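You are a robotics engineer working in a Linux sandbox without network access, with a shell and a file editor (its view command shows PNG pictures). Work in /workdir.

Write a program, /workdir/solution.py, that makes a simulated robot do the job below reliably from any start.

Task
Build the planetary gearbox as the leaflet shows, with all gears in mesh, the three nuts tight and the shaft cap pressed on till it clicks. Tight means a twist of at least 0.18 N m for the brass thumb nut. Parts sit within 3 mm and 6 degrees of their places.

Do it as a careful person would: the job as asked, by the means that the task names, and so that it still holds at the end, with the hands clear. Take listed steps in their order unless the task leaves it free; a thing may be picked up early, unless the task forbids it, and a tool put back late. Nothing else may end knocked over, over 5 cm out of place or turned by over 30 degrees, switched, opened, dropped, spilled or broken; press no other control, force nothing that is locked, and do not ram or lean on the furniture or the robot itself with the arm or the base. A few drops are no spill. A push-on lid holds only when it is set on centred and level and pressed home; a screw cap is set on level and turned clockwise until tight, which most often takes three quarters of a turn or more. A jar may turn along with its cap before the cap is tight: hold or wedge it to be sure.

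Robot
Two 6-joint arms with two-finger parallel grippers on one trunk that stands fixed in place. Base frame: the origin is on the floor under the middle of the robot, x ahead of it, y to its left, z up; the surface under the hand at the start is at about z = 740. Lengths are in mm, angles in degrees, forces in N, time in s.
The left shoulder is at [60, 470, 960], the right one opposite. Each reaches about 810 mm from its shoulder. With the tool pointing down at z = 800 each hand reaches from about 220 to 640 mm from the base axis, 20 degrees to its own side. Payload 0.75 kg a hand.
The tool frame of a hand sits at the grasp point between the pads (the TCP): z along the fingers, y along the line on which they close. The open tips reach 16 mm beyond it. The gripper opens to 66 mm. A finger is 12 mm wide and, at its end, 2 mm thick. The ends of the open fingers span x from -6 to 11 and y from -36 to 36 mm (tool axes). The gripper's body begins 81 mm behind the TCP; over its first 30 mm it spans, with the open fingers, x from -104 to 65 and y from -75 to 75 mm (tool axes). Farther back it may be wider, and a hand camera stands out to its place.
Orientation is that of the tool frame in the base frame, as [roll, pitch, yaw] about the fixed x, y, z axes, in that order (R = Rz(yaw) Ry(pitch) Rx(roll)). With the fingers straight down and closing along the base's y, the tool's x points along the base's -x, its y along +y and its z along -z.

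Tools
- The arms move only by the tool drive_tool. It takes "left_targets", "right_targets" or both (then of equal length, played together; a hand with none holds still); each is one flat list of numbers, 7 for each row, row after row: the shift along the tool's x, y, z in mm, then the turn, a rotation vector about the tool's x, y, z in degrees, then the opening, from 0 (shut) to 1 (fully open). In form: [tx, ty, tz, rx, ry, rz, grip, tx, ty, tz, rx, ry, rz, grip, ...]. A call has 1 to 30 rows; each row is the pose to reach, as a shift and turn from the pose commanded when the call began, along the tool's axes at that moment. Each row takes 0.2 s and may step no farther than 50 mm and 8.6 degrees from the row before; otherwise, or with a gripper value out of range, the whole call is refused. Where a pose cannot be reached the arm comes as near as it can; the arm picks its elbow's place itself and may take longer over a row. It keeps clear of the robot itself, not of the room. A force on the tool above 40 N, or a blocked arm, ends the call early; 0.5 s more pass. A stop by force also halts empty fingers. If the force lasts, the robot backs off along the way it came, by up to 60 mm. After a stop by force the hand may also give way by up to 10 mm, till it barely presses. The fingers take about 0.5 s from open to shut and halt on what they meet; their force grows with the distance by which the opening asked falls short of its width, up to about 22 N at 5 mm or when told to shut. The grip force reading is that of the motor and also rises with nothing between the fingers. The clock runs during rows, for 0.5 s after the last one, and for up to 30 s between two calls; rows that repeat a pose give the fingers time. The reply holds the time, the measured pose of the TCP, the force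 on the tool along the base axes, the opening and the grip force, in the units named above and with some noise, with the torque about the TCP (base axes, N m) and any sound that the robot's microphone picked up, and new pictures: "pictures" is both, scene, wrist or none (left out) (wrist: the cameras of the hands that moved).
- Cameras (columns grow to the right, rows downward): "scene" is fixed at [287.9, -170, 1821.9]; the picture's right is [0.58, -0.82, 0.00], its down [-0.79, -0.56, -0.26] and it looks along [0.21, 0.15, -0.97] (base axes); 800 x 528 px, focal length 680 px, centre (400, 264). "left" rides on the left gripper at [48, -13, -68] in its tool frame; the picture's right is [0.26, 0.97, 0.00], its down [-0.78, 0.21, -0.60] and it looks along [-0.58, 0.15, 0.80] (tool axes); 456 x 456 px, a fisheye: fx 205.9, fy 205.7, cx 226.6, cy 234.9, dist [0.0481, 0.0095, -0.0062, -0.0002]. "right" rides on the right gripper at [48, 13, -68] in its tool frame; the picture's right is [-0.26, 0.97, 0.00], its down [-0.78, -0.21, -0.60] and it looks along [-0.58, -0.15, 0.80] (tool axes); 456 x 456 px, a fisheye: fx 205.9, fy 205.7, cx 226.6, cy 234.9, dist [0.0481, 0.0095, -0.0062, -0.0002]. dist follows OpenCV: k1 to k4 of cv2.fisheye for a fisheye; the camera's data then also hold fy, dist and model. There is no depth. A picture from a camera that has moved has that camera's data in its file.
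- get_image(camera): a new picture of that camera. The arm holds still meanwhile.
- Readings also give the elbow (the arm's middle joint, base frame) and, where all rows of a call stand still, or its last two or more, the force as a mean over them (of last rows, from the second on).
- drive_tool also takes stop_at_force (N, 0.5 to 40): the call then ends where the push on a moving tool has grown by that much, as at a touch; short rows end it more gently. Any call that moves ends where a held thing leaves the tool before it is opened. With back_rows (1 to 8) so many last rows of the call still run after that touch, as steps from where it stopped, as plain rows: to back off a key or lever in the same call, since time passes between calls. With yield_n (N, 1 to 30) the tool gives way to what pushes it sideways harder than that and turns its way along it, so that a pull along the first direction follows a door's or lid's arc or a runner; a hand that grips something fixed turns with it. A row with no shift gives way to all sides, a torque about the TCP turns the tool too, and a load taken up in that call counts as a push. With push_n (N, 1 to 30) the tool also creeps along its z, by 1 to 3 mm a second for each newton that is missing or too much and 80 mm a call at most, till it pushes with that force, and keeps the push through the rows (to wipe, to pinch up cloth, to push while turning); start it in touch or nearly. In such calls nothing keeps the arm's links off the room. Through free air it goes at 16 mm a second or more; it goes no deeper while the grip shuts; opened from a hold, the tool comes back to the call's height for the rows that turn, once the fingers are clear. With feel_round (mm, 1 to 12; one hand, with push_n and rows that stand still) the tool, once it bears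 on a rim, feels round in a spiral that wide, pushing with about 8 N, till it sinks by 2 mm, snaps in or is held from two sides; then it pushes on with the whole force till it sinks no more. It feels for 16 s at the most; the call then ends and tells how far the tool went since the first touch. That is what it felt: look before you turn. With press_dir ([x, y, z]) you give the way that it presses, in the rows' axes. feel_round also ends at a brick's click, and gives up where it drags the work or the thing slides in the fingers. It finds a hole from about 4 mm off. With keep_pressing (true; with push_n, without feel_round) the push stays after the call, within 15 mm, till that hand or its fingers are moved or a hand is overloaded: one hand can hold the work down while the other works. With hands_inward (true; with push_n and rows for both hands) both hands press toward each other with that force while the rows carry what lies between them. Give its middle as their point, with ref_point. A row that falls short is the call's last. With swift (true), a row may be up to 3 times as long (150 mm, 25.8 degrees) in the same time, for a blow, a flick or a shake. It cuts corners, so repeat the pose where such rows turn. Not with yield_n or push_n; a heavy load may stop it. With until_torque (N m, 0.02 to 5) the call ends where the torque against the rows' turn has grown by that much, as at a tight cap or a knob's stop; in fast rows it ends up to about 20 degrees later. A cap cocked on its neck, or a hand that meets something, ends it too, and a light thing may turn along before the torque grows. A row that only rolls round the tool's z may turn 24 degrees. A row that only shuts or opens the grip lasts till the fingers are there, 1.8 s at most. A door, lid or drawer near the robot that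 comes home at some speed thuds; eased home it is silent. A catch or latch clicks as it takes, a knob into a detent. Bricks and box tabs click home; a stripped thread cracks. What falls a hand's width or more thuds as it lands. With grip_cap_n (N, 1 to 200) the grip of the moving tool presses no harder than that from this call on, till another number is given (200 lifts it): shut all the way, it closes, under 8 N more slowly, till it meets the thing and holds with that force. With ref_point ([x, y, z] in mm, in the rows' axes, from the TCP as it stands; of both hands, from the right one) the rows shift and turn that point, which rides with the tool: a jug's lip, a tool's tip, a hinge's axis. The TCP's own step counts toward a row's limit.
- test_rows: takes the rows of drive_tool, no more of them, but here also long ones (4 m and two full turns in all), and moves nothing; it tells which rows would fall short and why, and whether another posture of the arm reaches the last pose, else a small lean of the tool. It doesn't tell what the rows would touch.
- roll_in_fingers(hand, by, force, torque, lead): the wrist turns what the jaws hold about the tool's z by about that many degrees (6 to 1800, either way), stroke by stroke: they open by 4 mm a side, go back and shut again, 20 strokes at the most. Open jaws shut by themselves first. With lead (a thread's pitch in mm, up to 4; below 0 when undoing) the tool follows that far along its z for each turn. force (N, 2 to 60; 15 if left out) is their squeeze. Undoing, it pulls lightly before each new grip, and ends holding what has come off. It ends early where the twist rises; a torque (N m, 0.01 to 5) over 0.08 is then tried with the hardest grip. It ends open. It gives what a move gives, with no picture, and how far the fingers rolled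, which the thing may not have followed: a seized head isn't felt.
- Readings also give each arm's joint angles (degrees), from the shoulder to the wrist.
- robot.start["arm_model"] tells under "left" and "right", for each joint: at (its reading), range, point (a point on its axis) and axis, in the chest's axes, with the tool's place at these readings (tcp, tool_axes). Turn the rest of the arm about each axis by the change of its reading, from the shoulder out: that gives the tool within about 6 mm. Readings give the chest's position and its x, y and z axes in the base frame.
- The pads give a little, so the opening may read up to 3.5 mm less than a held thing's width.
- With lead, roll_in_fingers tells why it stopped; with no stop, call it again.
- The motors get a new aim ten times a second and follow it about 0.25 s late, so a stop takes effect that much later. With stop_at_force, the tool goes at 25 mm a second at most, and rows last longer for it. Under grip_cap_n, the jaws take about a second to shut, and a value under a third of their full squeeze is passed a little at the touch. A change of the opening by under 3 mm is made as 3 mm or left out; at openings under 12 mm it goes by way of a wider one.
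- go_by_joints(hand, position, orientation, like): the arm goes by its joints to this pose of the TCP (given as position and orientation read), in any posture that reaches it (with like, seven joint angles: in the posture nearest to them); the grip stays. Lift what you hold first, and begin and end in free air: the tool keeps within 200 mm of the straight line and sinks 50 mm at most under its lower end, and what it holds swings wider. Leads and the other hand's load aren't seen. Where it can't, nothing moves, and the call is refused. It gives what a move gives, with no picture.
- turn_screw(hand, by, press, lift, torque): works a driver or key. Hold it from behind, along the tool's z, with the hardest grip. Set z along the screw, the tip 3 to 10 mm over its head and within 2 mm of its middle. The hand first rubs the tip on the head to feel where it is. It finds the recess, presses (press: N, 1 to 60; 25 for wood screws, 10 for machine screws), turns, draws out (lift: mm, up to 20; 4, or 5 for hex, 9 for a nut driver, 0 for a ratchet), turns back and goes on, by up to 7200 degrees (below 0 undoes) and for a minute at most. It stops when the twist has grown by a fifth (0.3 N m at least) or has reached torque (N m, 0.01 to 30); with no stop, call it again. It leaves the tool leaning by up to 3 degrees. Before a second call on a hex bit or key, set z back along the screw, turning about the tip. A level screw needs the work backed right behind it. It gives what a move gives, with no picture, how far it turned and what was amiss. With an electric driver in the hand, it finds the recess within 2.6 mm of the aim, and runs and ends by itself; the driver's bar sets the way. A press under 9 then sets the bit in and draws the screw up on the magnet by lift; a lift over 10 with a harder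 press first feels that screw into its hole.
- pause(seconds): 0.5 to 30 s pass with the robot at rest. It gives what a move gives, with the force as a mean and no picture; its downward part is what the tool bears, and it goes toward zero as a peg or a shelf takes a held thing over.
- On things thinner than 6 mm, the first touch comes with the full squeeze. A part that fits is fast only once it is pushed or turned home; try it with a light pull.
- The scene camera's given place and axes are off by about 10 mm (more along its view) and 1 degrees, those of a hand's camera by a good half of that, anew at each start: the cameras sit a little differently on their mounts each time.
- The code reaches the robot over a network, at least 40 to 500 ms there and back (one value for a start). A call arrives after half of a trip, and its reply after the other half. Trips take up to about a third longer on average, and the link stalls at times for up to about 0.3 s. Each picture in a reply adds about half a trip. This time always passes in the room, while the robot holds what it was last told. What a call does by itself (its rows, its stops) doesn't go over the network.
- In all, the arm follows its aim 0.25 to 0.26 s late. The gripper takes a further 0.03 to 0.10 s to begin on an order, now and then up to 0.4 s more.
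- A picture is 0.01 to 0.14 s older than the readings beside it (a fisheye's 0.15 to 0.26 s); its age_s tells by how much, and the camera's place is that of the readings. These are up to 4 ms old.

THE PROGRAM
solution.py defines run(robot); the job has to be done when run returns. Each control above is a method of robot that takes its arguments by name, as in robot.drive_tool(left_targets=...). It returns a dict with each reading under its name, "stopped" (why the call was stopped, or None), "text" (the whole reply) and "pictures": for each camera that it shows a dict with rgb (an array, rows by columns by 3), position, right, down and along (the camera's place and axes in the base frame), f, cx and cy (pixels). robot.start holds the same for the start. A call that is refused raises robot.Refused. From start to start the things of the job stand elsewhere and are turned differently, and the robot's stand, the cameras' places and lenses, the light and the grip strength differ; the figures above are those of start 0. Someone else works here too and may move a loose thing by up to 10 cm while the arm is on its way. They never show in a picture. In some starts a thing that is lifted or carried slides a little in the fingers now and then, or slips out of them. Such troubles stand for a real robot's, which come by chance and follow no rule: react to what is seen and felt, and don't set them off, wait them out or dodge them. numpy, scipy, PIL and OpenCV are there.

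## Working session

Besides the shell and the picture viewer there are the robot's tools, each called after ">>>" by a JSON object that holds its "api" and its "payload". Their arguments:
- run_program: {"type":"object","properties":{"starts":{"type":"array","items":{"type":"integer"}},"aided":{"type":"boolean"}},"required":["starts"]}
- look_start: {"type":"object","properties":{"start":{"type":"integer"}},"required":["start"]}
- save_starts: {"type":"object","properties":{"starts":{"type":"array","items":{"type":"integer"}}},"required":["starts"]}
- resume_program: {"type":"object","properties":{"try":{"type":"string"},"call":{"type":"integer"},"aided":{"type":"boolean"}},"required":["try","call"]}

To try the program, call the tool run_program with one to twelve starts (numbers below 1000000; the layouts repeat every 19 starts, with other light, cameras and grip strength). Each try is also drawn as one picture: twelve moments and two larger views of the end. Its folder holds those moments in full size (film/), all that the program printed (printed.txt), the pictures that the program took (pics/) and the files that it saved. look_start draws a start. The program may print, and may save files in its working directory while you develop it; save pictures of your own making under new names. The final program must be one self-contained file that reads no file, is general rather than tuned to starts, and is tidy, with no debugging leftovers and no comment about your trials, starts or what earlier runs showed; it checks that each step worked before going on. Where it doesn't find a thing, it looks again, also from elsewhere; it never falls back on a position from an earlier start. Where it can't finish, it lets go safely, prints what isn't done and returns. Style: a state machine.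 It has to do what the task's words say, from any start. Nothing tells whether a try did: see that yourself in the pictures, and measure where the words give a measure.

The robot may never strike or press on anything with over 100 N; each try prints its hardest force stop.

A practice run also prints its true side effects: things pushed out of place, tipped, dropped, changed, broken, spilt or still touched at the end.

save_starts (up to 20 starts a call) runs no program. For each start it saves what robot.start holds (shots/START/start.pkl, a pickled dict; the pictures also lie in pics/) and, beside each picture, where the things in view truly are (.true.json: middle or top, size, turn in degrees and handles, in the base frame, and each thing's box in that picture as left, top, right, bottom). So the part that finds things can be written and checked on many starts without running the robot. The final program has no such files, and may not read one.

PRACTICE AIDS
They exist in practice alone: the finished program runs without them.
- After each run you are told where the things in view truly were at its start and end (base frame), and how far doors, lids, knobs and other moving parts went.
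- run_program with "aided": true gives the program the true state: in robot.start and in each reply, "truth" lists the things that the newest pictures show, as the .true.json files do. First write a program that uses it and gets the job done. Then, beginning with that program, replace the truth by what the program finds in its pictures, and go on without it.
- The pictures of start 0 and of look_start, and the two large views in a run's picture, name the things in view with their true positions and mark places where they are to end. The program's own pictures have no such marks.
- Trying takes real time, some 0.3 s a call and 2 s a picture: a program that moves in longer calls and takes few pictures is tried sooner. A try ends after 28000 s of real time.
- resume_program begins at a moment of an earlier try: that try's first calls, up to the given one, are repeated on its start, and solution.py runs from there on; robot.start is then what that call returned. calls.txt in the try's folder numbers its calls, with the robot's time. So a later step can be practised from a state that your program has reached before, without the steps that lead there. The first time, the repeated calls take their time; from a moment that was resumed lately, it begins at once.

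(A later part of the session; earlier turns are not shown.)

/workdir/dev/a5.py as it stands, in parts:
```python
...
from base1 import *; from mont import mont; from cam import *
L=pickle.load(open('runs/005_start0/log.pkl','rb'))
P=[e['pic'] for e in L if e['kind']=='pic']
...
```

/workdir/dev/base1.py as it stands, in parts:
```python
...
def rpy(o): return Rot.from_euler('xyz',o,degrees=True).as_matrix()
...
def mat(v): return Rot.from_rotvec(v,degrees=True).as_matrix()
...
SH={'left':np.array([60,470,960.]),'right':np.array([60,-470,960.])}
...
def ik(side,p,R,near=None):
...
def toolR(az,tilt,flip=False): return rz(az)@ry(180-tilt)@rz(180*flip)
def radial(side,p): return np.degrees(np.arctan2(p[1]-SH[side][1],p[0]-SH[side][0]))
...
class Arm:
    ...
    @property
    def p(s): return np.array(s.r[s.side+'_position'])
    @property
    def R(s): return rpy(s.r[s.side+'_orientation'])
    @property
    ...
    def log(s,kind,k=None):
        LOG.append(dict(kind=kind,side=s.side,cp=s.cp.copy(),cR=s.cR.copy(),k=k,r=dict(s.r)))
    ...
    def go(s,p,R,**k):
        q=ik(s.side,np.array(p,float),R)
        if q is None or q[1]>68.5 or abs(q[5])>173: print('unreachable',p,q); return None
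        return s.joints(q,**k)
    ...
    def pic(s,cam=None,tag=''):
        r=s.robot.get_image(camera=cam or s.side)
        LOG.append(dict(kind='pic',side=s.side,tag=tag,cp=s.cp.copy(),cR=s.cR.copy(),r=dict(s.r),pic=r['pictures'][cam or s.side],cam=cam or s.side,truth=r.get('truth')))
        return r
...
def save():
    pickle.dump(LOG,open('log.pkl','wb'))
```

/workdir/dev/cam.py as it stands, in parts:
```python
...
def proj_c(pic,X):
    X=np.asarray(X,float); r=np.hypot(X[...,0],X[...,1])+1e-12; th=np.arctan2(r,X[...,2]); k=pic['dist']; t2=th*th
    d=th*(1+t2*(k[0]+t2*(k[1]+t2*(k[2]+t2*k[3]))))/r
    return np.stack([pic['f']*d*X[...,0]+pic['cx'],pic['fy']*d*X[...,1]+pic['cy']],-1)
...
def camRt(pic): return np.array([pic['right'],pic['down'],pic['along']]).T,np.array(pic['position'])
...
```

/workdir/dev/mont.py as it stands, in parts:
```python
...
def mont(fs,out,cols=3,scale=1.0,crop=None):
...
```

View /workdir/v/a.png

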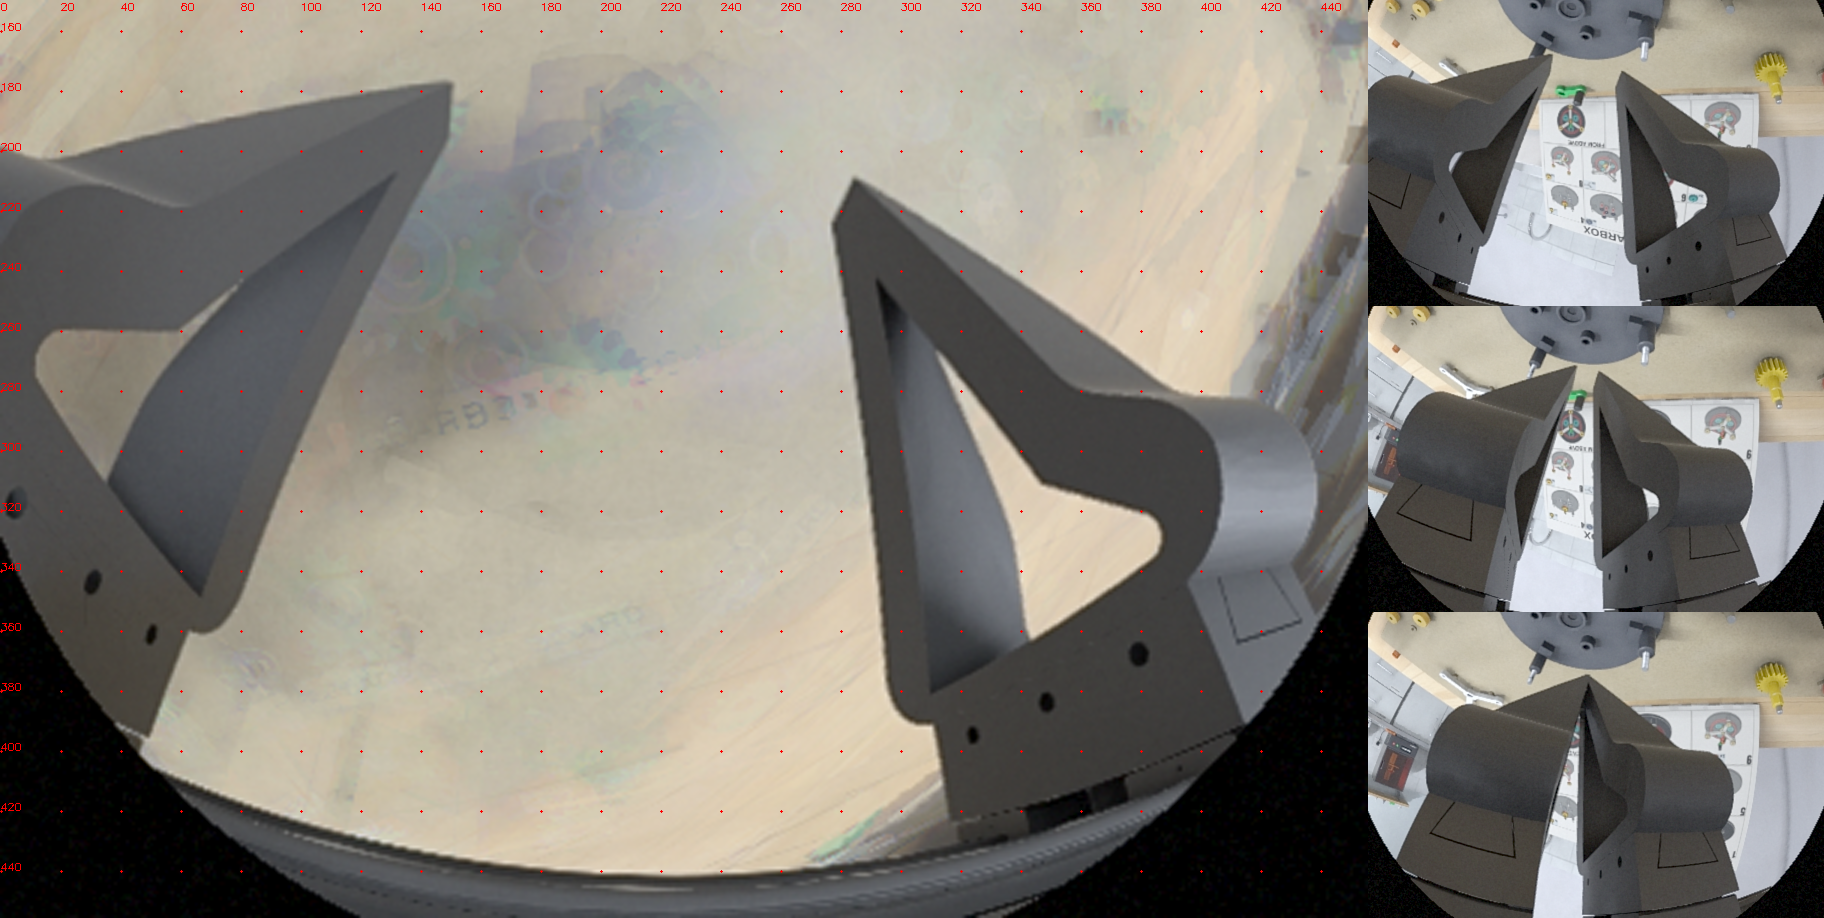

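```bash
cd /workdir; cat > dev/t.py <<'E'
import sys; sys.path.insert(0,'dev')
from base1 import *; from cam import *; from mont import mont
L=pickle.load(open('runs/005_start0/log.pkl','rb'))
ims=[]
for side,dr,dt,sl in (('left',[-0.06,-0.13,-0.03],[1,5.3,-4.1],slice(15,29)),('right',[.14,-.58,0],[4.25,2.26,-14.4],slice(8,17))):
    E=[e for e in L if e['kind']=='pic' and e['side']==side]
    im=np.median([e['pic']['rgb'] for e in E[sl]],0)[...,::-1]
    im=(255*(im/255)**.6).astype(np.uint8)
    C=[(rpy(e['r'][side+'_orientation']).T@camRt(e['pic'])[0],rpy(e['r'][side+'_orientation']).T@(camRt(e['pic'])[1]-e['r'][side+'_position'])) for e in E]
    Rm=mat(dr)@Rot.from_matrix([c[0] for c in C]).mean().as_matrix(); tm=np.mean([c[1] for c in C],0)+dt
    for y in (-33,33):
        s=1/6; x=-35+s*np.arange(450); z=25-s*np.arange(600)
        X=np.stack([np.tile(x,(600,1)),np.full((600,450),y),np.tile(z[:,None],(1,450))],-1)
        m=proj_c(E[0]['pic'],(X-tm)@Rm).astype(np.float32); o=cv2.remap(im,m[...,0],m[...,1],cv2.INTER_CUBIC)
        for a in range(-30,40,10):
            cv2.putText(o,str(a),(int((a+35)*6),10),0,.35,(0,0,255))
            for b in range(20,-80,-10): cv2.circle(o,(int((a+35)*6),int((25-b)*6)),1,(0,0,255),-1); cv2.putText(o,str(b),(0,int((25-b)*6)),0,.35,(0,0,255))
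        ims.append(o)
mont(ims,'v/a.png',4,1)
E
python3 dev/t.py
```

```text
(no output)
```

View /workdir/v/a.png

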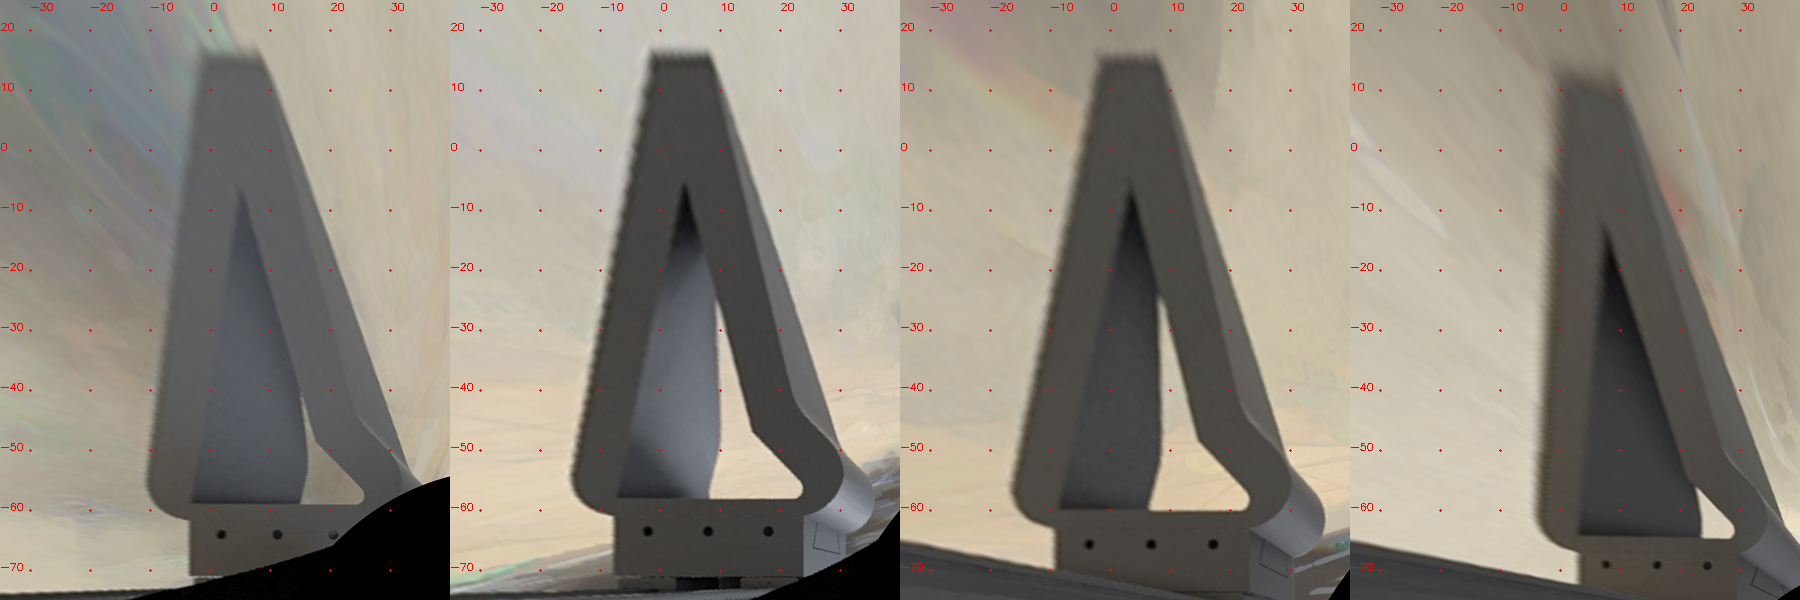

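```bash
cd /workdir; cat > dev/t.py <<'E'
import sys; sys.path.insert(0,'dev')
from base1 import *; from cam import *; from mont import mont
ims=[]
for s in range(19):
    d=pickle.load(open(f'shots/{s}/start.pkl','rb'))
    for side in ('left','right'):
        p=d['pictures'][side]
        if s<5: print(s,side,p['f'],p['fy'],p['cx'],p['cy'],p['dist'],p['rgb'].shape)
    if s in (1,2,3,4,5,6,7,10,11,16,17,18): ims.append(d['pictures']['left']['rgb'][110:330,60:380,::-1].copy())
mont(ims,'v/a.png',4,1.5)
E
python3 dev/t.py
```

```text
0 left 205.9 205.7 226.6 234.9 [ 0.05  0.01 -0.01 -0.  ] (456, 456, 3)
0 right 205.9 205.7 226.6 234.9 [ 0.05  0.01 -0.01 -0.  ] (456, 456, 3)
1 left 205.9 205.7 226.6 234.9 [ 0.05  0.01 -0.01 -0.  ] (456, 456, 3)
1 right 205.9 205.7 226.6 234.9 [ 0.05  0.01 -0.01 -0.  ] (456, 456, 3)
2 left 205.9 205.7 226.6 234.9 [ 0.05  0.01 -0.01 -0.  ] (456, 456, 3)
2 right 205.9 205.7 226.6 234.9 [ 0.05  0.01 -0.01 -0.  ] (456, 456, 3)
3 left 205.9 205.7 226.6 234.9 [ 0.05  0.01 -0.01 -0.  ] (456, 456, 3)
3 right 205.9 205.7 226.6 234.9 [ 0.05  0.01 -0.01 -0.  ] (456, 456, 3)
4 left 205.9 205.7 226.6 234.9 [ 0.05  0.01 -0.01 -0.  ] (456, 456, 3)
4 right 205.9 205.7 226.6 234.9 [ 0.05  0.01 -0.01 -0.  ] (456, 456, 3)
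```

View /workdir/v/a.png

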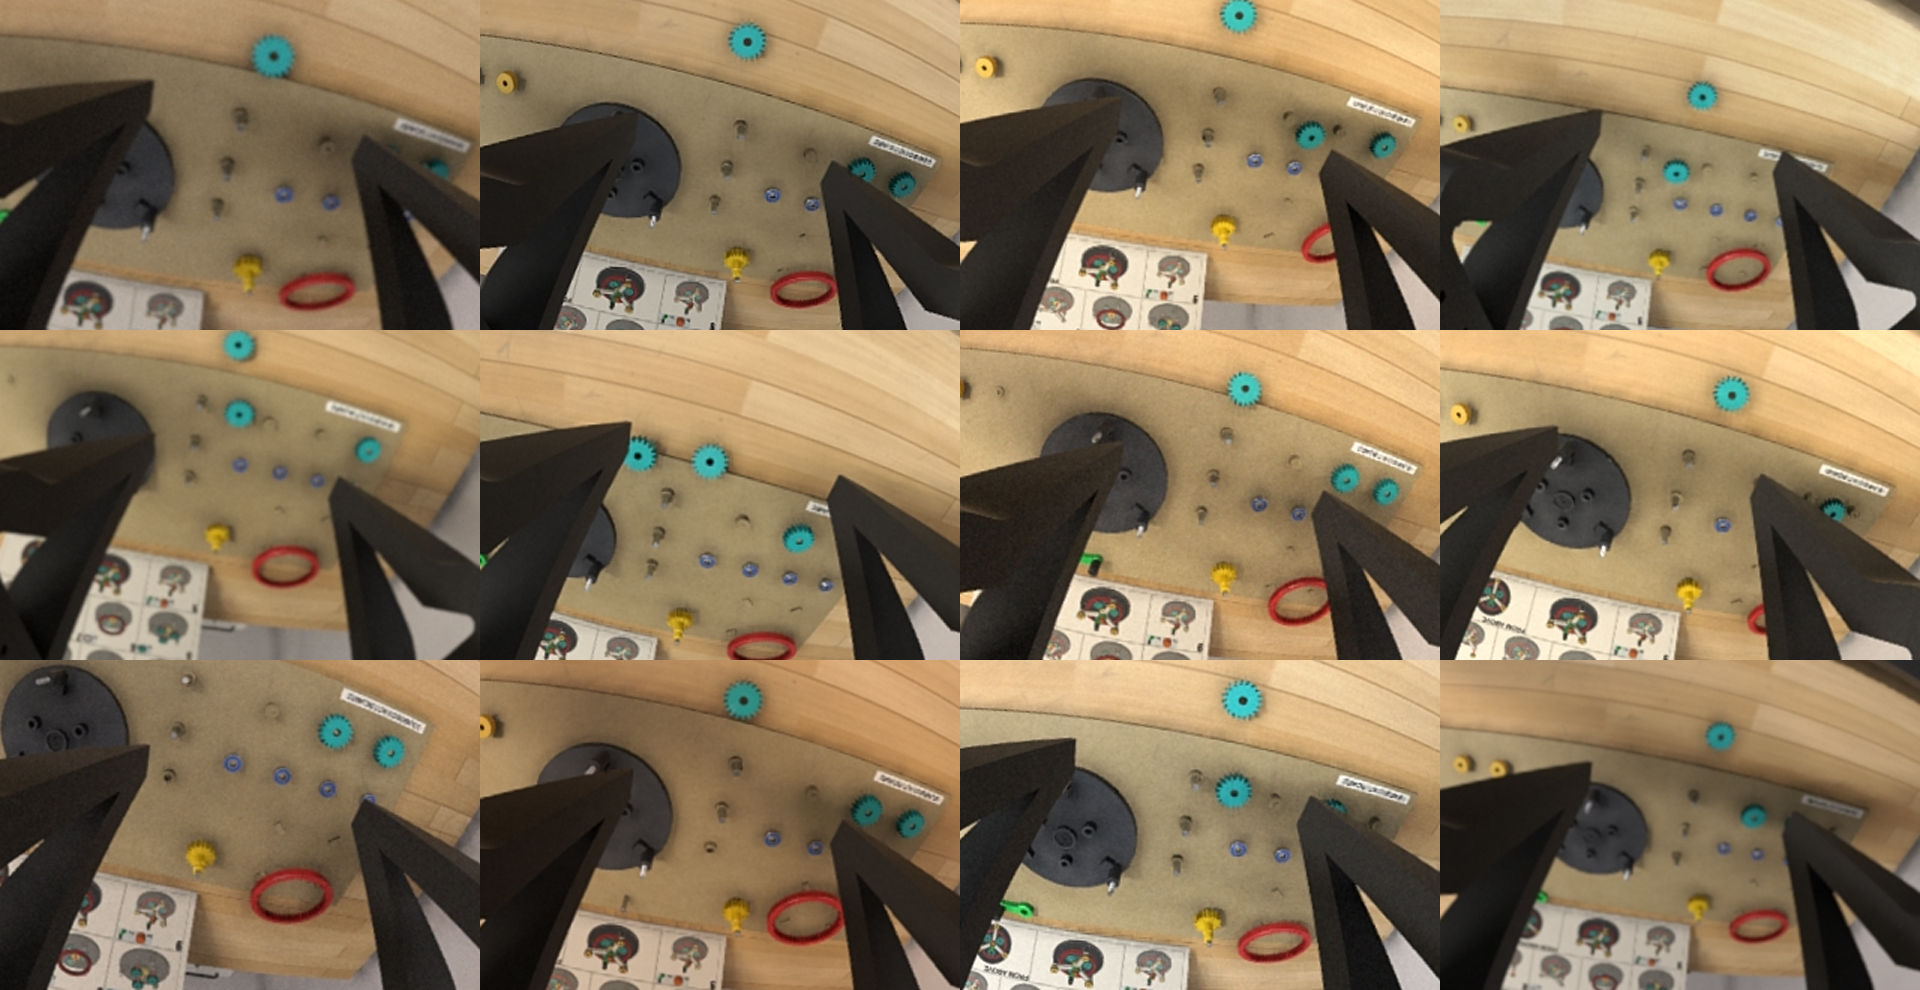

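```bash
cd /workdir; cat > dev/e4.py <<'E'
def run(robot):
    t0=time.time()
    th=robot.start['truth']; th=th['things'] if isinstance(th,dict) else th
    sun=[t for t in th if t['name']=='sun gear'][0]['centre']
    B=np.array([525+sun[0]-640,10+sun[1]-210,0.])
    L=Arm(robot,'left');R=Arm(robot,'right')
    park=lambda A,s,f: A.go([330,-s*430,1020],toolR(s*15+radial(A.side,[330,-s*430]),15,f))
    park(R,1,0)
    for A,s in ((L,-1),(R,1)):
        u=B-SH[A.side];u[2]=0;u/=np.linalg.norm(u)
        def view(p,z,daz,tilt,flip,g=1,tag='cal'):
            p=np.array([p[0],p[1],z],float); A.g=g
            for k in range(20):
                q=ik(A.side,p,toolR(radial(A.side,p)+daz,tilt,flip))
                if q is not None and q[1]<62 and q[2]>25: break
                d=p-SH[A.side];d[2]=0;p=p-10*d/np.linalg.norm(d)
            if A.go(p,toolR(radial(A.side,p)+daz,tilt,flip),hold=2) is not None: A.pic(tag=tag)
        view([380,-s*200],1020,0,0,0)
        view(B-150*u,920,-s*30,5,0)
        view(B-150*u,960,s*15,30,0,tag='mid')
        view(B-60*u,960,s*15,40,1)
        view(B-30*u,880,s*15,40,1)
        view(B-40*u,880,s*50,45,1)
        view(B-200*u,880,s*20,60,1)
        o=B-[525,10,0]
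        for p in ([(420,150),(600,200),(600,400),(420,400)] if s<0 else [(400,-150),(600,-120),(600,-330),(400,-380)]):
            view(o[:2]+p,890,s*15,35,1,tag='survey')
        for g in (.5,.15): view(o[:2]+p,890,s*15,35,1,g,tag='grip')
        A.g=1;park(A,s,1)
    save()
E
cat dev/base1.py dev/e4.py > solution.py
```

```text
(no output)
```

>>> {"api": "run_program", "payload": {"starts": [0,1,6,14,16,17], "aided": true}}

```text
start 0: the program ran to its end; ended at 76 s after 55 calls; force stops 0; side effects: none; picture: runs/006_start0/film.png
truly, at the start (base frame, mm): steel dowel middle [430.0, 150.0, 763.0], turned -90.0 degrees; planet gear middle [440.0, 395.0, 759.0], turned -90.0 degrees; steel dowel middle [488.0, 150.0, 763.0], turned -90.0 degrees; planet gear middle [445.0, 207.0, 755.0], turned -16.0 degrees; steel dowel middle [546.0, 150.0, 763.0], turned -90.0 degrees; planet gear middle [376.0, 145.0, 753.0], turned 53.0 degrees; blue bearing middle [510.0, 400.0, 757.0], turned -90.0 degrees; blue bearing middle [510.0, 340.0, 757.0], turned -90.0 degrees; blue bearing middle [510.0, 280.0, 757.0], turned -90.0 degrees; blue bearing middle [510.0, 220.0, 757.0], turned -90.0 degrees; sun gear middle [640.0, 210.0, 780.0], turned -90.0 degrees; ring gear middle [645.0, 360.0, 760.0], turned 148.0 degrees; three-armed cover middle [601.0, -320.0, 761.0], turned -90.0 degrees; hand crank middle [686.0, -87.0, 765.0], turned 92.0 degrees; brass thumb nut middle [435.0, -140.0, 758.0], turned -90.0 degrees; brass thumb nut middle [435.0, -205.0, 758.0], turned -90.0 degrees
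truly, at the end (base frame, mm): steel dowel middle [430.0, 150.0, 763.0], turned -90.0 degrees; planet gear middle [440.0, 395.0, 759.0], turned -90.0 degrees; steel dowel middle [488.0, 150.0, 763.0], turned -90.0 degrees; planet gear middle [445.0, 207.0, 755.0], turned -16.0 degrees; steel dowel middle [546.0, 150.0, 763.0], turned -90.0 degrees; planet gear middle [376.0, 145.0, 753.0], turned 53.0 degrees; blue bearing middle [510.0, 400.0, 757.0], turned -90.0 degrees; blue bearing middle [510.0, 340.0, 757.0], turned -90.0 degrees; blue bearing middle [510.0, 280.0, 757.0], turned -90.0 degrees; blue bearing middle [510.0, 220.0, 757.0], turned -90.0 degrees; sun gear middle [640.0, 210.0, 780.0], turned -90.0 degrees; ring gear middle [645.0, 360.0, 760.0], turned 148.0 degrees; three-armed cover middle [601.0, -320.0, 761.0], turned -90.0 degrees; hand crank middle [686.0, -87.0, 765.0], turned 92.0 degrees; brass thumb nut middle [435.0, -140.0, 758.0], turned -90.0 degrees; brass thumb nut middle [435.0, -205.0, 758.0], turned -90.0 degrees

start 1: the program ran to its end; ended at 76 s after 55 calls; force stops 0; side effects: none; picture: runs/006_start1/film.png
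truly, at the start (base frame, mm): steel dowel middle [480.0, 150.0, 763.0], turned -90.0 degrees; planet gear middle [490.0, 395.0, 759.0], turned -90.0 degrees; steel dowel middle [538.0, 150.0, 763.0], turned -90.0 degrees; planet gear middle [490.0, 320.0, 759.0], turned -90.0 degrees; steel dowel middle [596.0, 150.0, 763.0], turned -90.0 degrees; planet gear middle [416.0, 164.0, 751.0], turned -126.0 degrees; blue bearing middle [560.0, 400.0, 757.0], turned -90.0 degrees; blue bearing middle [560.0, 340.0, 757.0], turned -90.0 degrees; blue bearing middle [560.0, 280.0, 757.0], turned -90.0 degrees; blue bearing middle [560.0, 220.0, 757.0], turned -90.0 degrees; sun gear middle [690.0, 210.0, 780.0], turned -90.0 degrees; ring gear middle [753.0, 345.0, 757.0], turned -35.0 degrees; three-armed cover middle [651.0, -320.0, 761.0], turned -90.0 degrees; hand crank middle [685.0, -158.0, 765.0], turned -90.0 degrees; brass thumb nut middle [485.0, -140.0, 758.0], turned -90.0 degrees; brass thumb nut middle [485.0, -205.0, 758.0], turned -90.0 degrees
truly, at the end (base frame, mm): steel dowel middle [480.0, 150.0, 763.0], turned -90.0 degrees; planet gear middle [490.0, 395.0, 759.0], turned -90.0 degrees; steel dowel middle [538.0, 150.0, 763.0], turned -90.0 degrees; planet gear middle [490.0, 320.0, 759.0], turned -90.0 degrees; steel dowel middle [596.0, 150.0, 763.0], turned -90.0 degrees; planet gear middle [416.0, 164.0, 751.0], turned -126.0 degrees; blue bearing middle [560.0, 400.0, 757.0], turned -90.0 degrees; blue bearing middle [560.0, 340.0, 757.0], turned -90.0 degrees; blue bearing middle [560.0, 280.0, 757.0], turned -90.0 degrees; blue bearing middle [560.0, 220.0, 757.0], turned -90.0 degrees; sun gear middle [690.0, 210.0, 780.0], turned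 -90.0 degrees; ring gear middle [753.0, 345.0, 757.0], turned -35.0 degrees; three-armed cover middle [651.0, -320.0, 761.0], turned -90.0 degrees; hand crank middle [685.0, -158.0, 765.0], turned -90.0 degrees; brass thumb nut middle [485.0, -140.0, 758.0], turned -90.0 degrees; brass thumb nut middle [485.0, -205.0, 758.0], turned -90.0 degrees

start 6: the program ran to its end; ended at 91 s after 55 calls; force stops 0; side effects: none; picture: runs/006_start6/film.png
truly, at the start (base frame, mm): steel dowel middle [480.0, 100.0, 763.0], turned -90.0 degrees; planet gear middle [436.0, 60.0, 755.0], turned -7.0 degrees; steel dowel middle [538.0, 100.0, 763.0], turned -90.0 degrees; planet gear middle [490.0, 270.0, 759.0], turned -90.0 degrees; steel dowel middle [596.0, 100.0, 763.0], turned -90.0 degrees; planet gear middle [425.0, 136.0, 752.0], turned -165.0 degrees; blue bearing middle [560.0, 350.0, 757.0], turned -90.0 degrees; blue bearing middle [560.0, 290.0, 757.0], turned -90.0 degrees; blue bearing middle [560.0, 230.0, 757.0], turned -90.0 degrees; blue bearing middle [560.0, 170.0, 757.0], turned -90.0 degrees; sun gear middle [690.0, 160.0, 780.0], turned -90.0 degrees; ring gear middle [756.0, 325.0, 755.0], turned -177.0 degrees; three-armed cover middle [651.0, -370.0, 761.0], turned -90.0 degrees; hand crank middle [685.0, -209.0, 765.0], turned -90.0 degrees; brass thumb nut middle [485.0, -190.0, 758.0], turned -90.0 degrees; brass thumb nut middle [485.0, -255.0, 758.0], turned -90.0 degrees
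truly, at the end (base frame, mm): steel dowel middle [480.0, 100.0, 763.0], turned -90.0 degrees; planet gear middle [436.0, 60.0, 755.0], turned -7.0 degrees; steel dowel middle [538.0, 100.0, 763.0], turned -90.0 degrees; planet gear middle [490.0, 270.0, 759.0], turned -90.0 degrees; steel dowel middle [596.0, 100.0, 763.0], turned -90.0 degrees; planet gear middle [425.0, 136.0, 752.0], turned -165.0 degrees; blue bearing middle [560.0, 350.0, 757.0], turned -90.0 degrees; blue bearing middle [560.0, 290.0, 757.0], turned -90.0 degrees; blue bearing middle [560.0, 230.0, 757.0], turned -90.0 degrees; blue bearing middle [560.0, 170.0, 757.0], turned -90.0 degrees; sun gear middle [690.0, 160.0, 780.0], turned -90.0 degrees; ring gear middle [756.0, 325.0, 755.0], turned -177.0 degrees; three-armed cover middle [651.0, -370.0, 761.0], turned -90.0 degrees; hand crank middle [685.0, -209.0, 765.0], turned -90.0 degrees; brass thumb nut middle [485.0, -190.0, 758.0], turned -90.0 degrees; brass thumb nut middle [485.0, -255.0, 758.0], turned -90.0 degrees

start 14: the program ran to its end; ended at 97 s after 55 calls; force stops 0; side effects: none; picture: runs/006_start14/film.png
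truly, at the start (base frame, mm): steel dowel middle [430.0, 250.0, 763.0], turned -90.0 degrees; planet gear middle [440.0, 495.0, 759.0], turned -90.0 degrees; steel dowel middle [488.0, 250.0, 763.0], turned -90.0 degrees; planet gear middle [377.0, 209.0, 753.0], turned 177.0 degrees; steel dowel middle [682.0, 151.0, 763.0], turned 29.0 degrees; planet gear middle [379.0, 290.0, 753.0], turned 138.0 degrees; blue bearing middle [510.0, 500.0, 757.0], turned -90.0 degrees; blue bearing middle [510.0, 440.0, 757.0], turned -90.0 degrees; blue bearing middle [510.0, 380.0, 757.0], turned -90.0 degrees; blue bearing middle [510.0, 320.0, 757.0], turned -90.0 degrees; sun gear middle [640.0, 310.0, 780.0], turned -90.0 degrees; ring gear middle [697.0, 431.0, 757.0], turned -23.0 degrees; three-armed cover middle [601.0, -220.0, 761.0], turned -90.0 degrees; hand crank middle [635.0, -59.0, 765.0], turned -90.0 degrees; brass thumb nut middle [367.0, -144.0, 747.0], turned 171.0 degrees; brass thumb nut middle [432.0, -145.0, 755.0], turned 80.0 degrees
truly, at the end (base frame, mm): steel dowel middle [430.0, 250.0, 763.0], turned -90.0 degrees; planet gear middle [440.0, 495.0, 759.0], turned -90.0 degrees; steel dowel middle [488.0, 250.0, 763.0], turned -90.0 degrees; planet gear middle [377.0, 209.0, 753.0], turned 177.0 degrees; steel dowel middle [682.0, 151.0, 763.0], turned 29.0 degrees; planet gear middle [379.0, 290.0, 753.0], turned 138.0 degrees; blue bearing middle [510.0, 500.0, 757.0], turned -90.0 degrees; blue bearing middle [510.0, 440.0, 757.0], turned -90.0 degrees; blue bearing middle [510.0, 380.0, 757.0], turned -90.0 degrees; blue bearing middle [510.0, 320.0, 757.0], turned -90.0 degrees; sun gear middle [640.0, 310.0, 780.0], turned -90.0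 degrees; ring gear middle [697.0, 431.0, 757.0], turned -23.0 degrees; three-armed cover middle [601.0, -220.0, 761.0], turned -90.0 degrees; hand crank middle [635.0, -59.0, 765.0], turned -90.0 degrees; brass thumb nut middle [367.0, -144.0, 747.0], turned 171.0 degrees; brass thumb nut middle [432.0, -145.0, 755.0], turned 80.0 degrees

start 16: the program ran to its end; ended at 81 s after 55 calls; force stops 0; side effects: none; picture: runs/006_start16/film.png
truly, at the start (base frame, mm): steel dowel middle [430.0, 250.0, 763.0], turned -90.0 degrees; planet gear middle [440.0, 495.0, 759.0], turned -90.0 degrees; steel dowel middle [488.0, 250.0, 763.0], turned -90.0 degrees; planet gear middle [440.0, 420.0, 759.0], turned -90.0 degrees; steel dowel middle [668.0, 149.0, 763.0], turned -88.0 degrees; planet gear middle [362.0, 239.0, 747.0], turned -6.0 degrees; blue bearing middle [510.0, 500.0, 757.0], turned -90.0 degrees; blue bearing middle [510.0, 440.0, 757.0], turned -90.0 degrees; blue bearing middle [510.0, 380.0, 757.0], turned -90.0 degrees; blue bearing middle [510.0, 320.0, 757.0], turned -90.0 degrees; sun gear middle [640.0, 310.0, 780.0], turned -90.0 degrees; ring gear middle [646.0, 430.0, 760.0], turned 25.0 degrees; three-armed cover middle [601.0, -220.0, 761.0], turned -90.0 degrees; hand crank middle [635.0, -59.0, 765.0], turned -90.0 degrees; brass thumb nut middle [435.0, -40.0, 758.0], turned -90.0 degrees; brass thumb nut middle [435.0, -105.0, 758.0], turned -90.0 degrees
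truly, at the end (base frame, mm): steel dowel middle [430.0, 250.0, 763.0], turned -90.0 degrees; planet gear middle [440.0, 495.0, 759.0], turned -90.0 degrees; steel dowel middle [488.0, 250.0, 763.0], turned -90.0 degrees; planet gear middle [440.0, 420.0, 759.0], turned -90.0 degrees; steel dowel middle [668.0, 149.0, 763.0], turned -88.0 degrees; planet gear middle [362.0, 239.0, 747.0], turned -6.0 degrees; blue bearing middle [510.0, 500.0, 757.0], turned -90.0 degrees; blue bearing middle [510.0, 440.0, 757.0], turned -90.0 degrees; blue bearing middle [510.0, 380.0, 757.0], turned -90.0 degrees; blue bearing middle [510.0, 320.0, 757.0], turned -90.0 degrees; sun gear middle [640.0, 310.0, 780.0], turned -90.0 degrees; ring gear middle [646.0, 430.0, 760.0], turned 25.0 degrees; three-armed cover middle [601.0, -220.0, 761.0], turned -90.0 degrees; hand crank middle [635.0, -59.0, 765.0], turned -90.0 degrees; brass thumb nut middle [435.0, -40.0, 758.0], turned -90.0 degrees; brass thumb nut middle [435.0, -105.0, 758.0], turned -90.0 degrees

start 17: the program ran to its end; ended at 72 s after 55 calls; force stops 0; side effects: none; picture: runs/006_start17/film.png
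truly, at the start (base frame, mm): steel dowel middle [430.0, 150.0, 763.0], turned -90.0 degrees; planet gear middle [339.0, 178.0, 747.0], turned 131.0 degrees; steel dowel middle [488.0, 150.0, 763.0], turned -90.0 degrees; planet gear middle [440.0, 320.0, 759.0], turned -90.0 degrees; steel dowel middle [546.0, 150.0, 763.0], turned -90.0 degrees; planet gear middle [436.0, 194.0, 755.0], turned -38.0 degrees; blue bearing middle [510.0, 400.0, 757.0], turned -90.0 degrees; blue bearing middle [510.0, 340.0, 757.0], turned -90.0 degrees; blue bearing middle [510.0, 280.0, 757.0], turned -90.0 degrees; blue bearing middle [510.0, 220.0, 757.0], turned -90.0 degrees; sun gear middle [640.0, 210.0, 780.0], turned -90.0 degrees; ring gear middle [698.0, 342.0, 757.0], turned -170.0 degrees; three-armed cover middle [601.0, -320.0, 761.0], turned -90.0 degrees; hand crank middle [683.0, -89.0, 765.0], turned -92.0 degrees; brass thumb nut middle [377.0, -249.0, 751.0], turned 26.0 degrees; brass thumb nut middle [435.0, -205.0, 758.0], turned -90.0 degrees
truly, at the end (base frame, mm): steel dowel middle [430.0, 150.0, 763.0], turned -90.0 degrees; planet gear middle [339.0, 178.0, 747.0], turned 131.0 degrees; steel dowel middle [488.0, 150.0, 763.0], turned -90.0 degrees; planet gear middle [440.0, 320.0, 759.0], turned -90.0 degrees; steel dowel middle [546.0, 150.0, 763.0], turned -90.0 degrees; planet gear middle [436.0, 194.0, 755.0], turned -38.0 degrees; blue bearing middle [510.0, 400.0, 757.0], turned -90.0 degrees; blue bearing middle [510.0, 340.0, 757.0], turned -90.0 degrees; blue bearing middle [510.0, 280.0, 757.0], turned -90.0 degrees; blue bearing middle [510.0, 220.0, 757.0], turned -90.0 degrees; sun gear middle [640.0, 210.0, 780.0], turned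 -90.0 degrees; ring gear middle [698.0, 342.0, 757.0], turned -170.0 degrees; three-armed cover middle [601.0, -320.0, 761.0], turned -90.0 degrees; hand crank middle [683.0, -89.0, 765.0], turned -92.0 degrees; brass thumb nut middle [377.0, -249.0, 751.0], turned 26.0 degrees; brass thumb nut middle [435.0, -205.0, 758.0], turned -90.0 degrees
```

```bash
cd /workdir; ls -l --time-style=full-iso runs/006*/log.pkl runs/006*/solution.py
```

```text
-rw-r--r-- 1 agent agent 16432892 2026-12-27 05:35:02.282185348 +0000 runs/006_start0/log.pkl
-rw-r--r-- 1 agent agent     5333 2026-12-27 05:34:21.174586608 +0000 runs/006_start0/solution.py
-rw-r--r-- 1 agent agent 16432859 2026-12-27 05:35:02.602185361 +0000 runs/006_start1/log.pkl
-rw-r--r-- 1 agent agent     5333 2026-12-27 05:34:21.581043869 +0000 runs/006_start1/solution.py
-rw-r--r-- 1 agent agent 16432876 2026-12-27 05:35:26.590186373 +0000 runs/006_start14/log.pkl
-rw-r--r-- 1 agent agent     5333 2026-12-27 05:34:38.616412853 +0000 runs/006_start14/solution.py
-rw-r--r-- 1 agent agent 16432883 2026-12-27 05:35:22.570186203 +0000 runs/006_start16/log.pkl
-rw-r--r-- 1 agent agent     5333 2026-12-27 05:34:39.524951383 +0000 runs/006_start16/solution.py
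-rw-r--r-- 1 agent agent 16432860 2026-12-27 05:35:00.786185284 +0000 runs/006_start17/log.pkl
-rw-r--r-- 1 agent agent     5333 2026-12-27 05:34:21.806085259 +0000 runs/006_start17/solution.py
-rw-r--r-- 1 agent agent 16432916 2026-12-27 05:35:04.254185431 +0000 runs/006_start6/log.pkl
-rw-r--r-- 1 agent agent     5333 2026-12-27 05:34:19.522152716 +0000 runs/006_start6/solution.py
```

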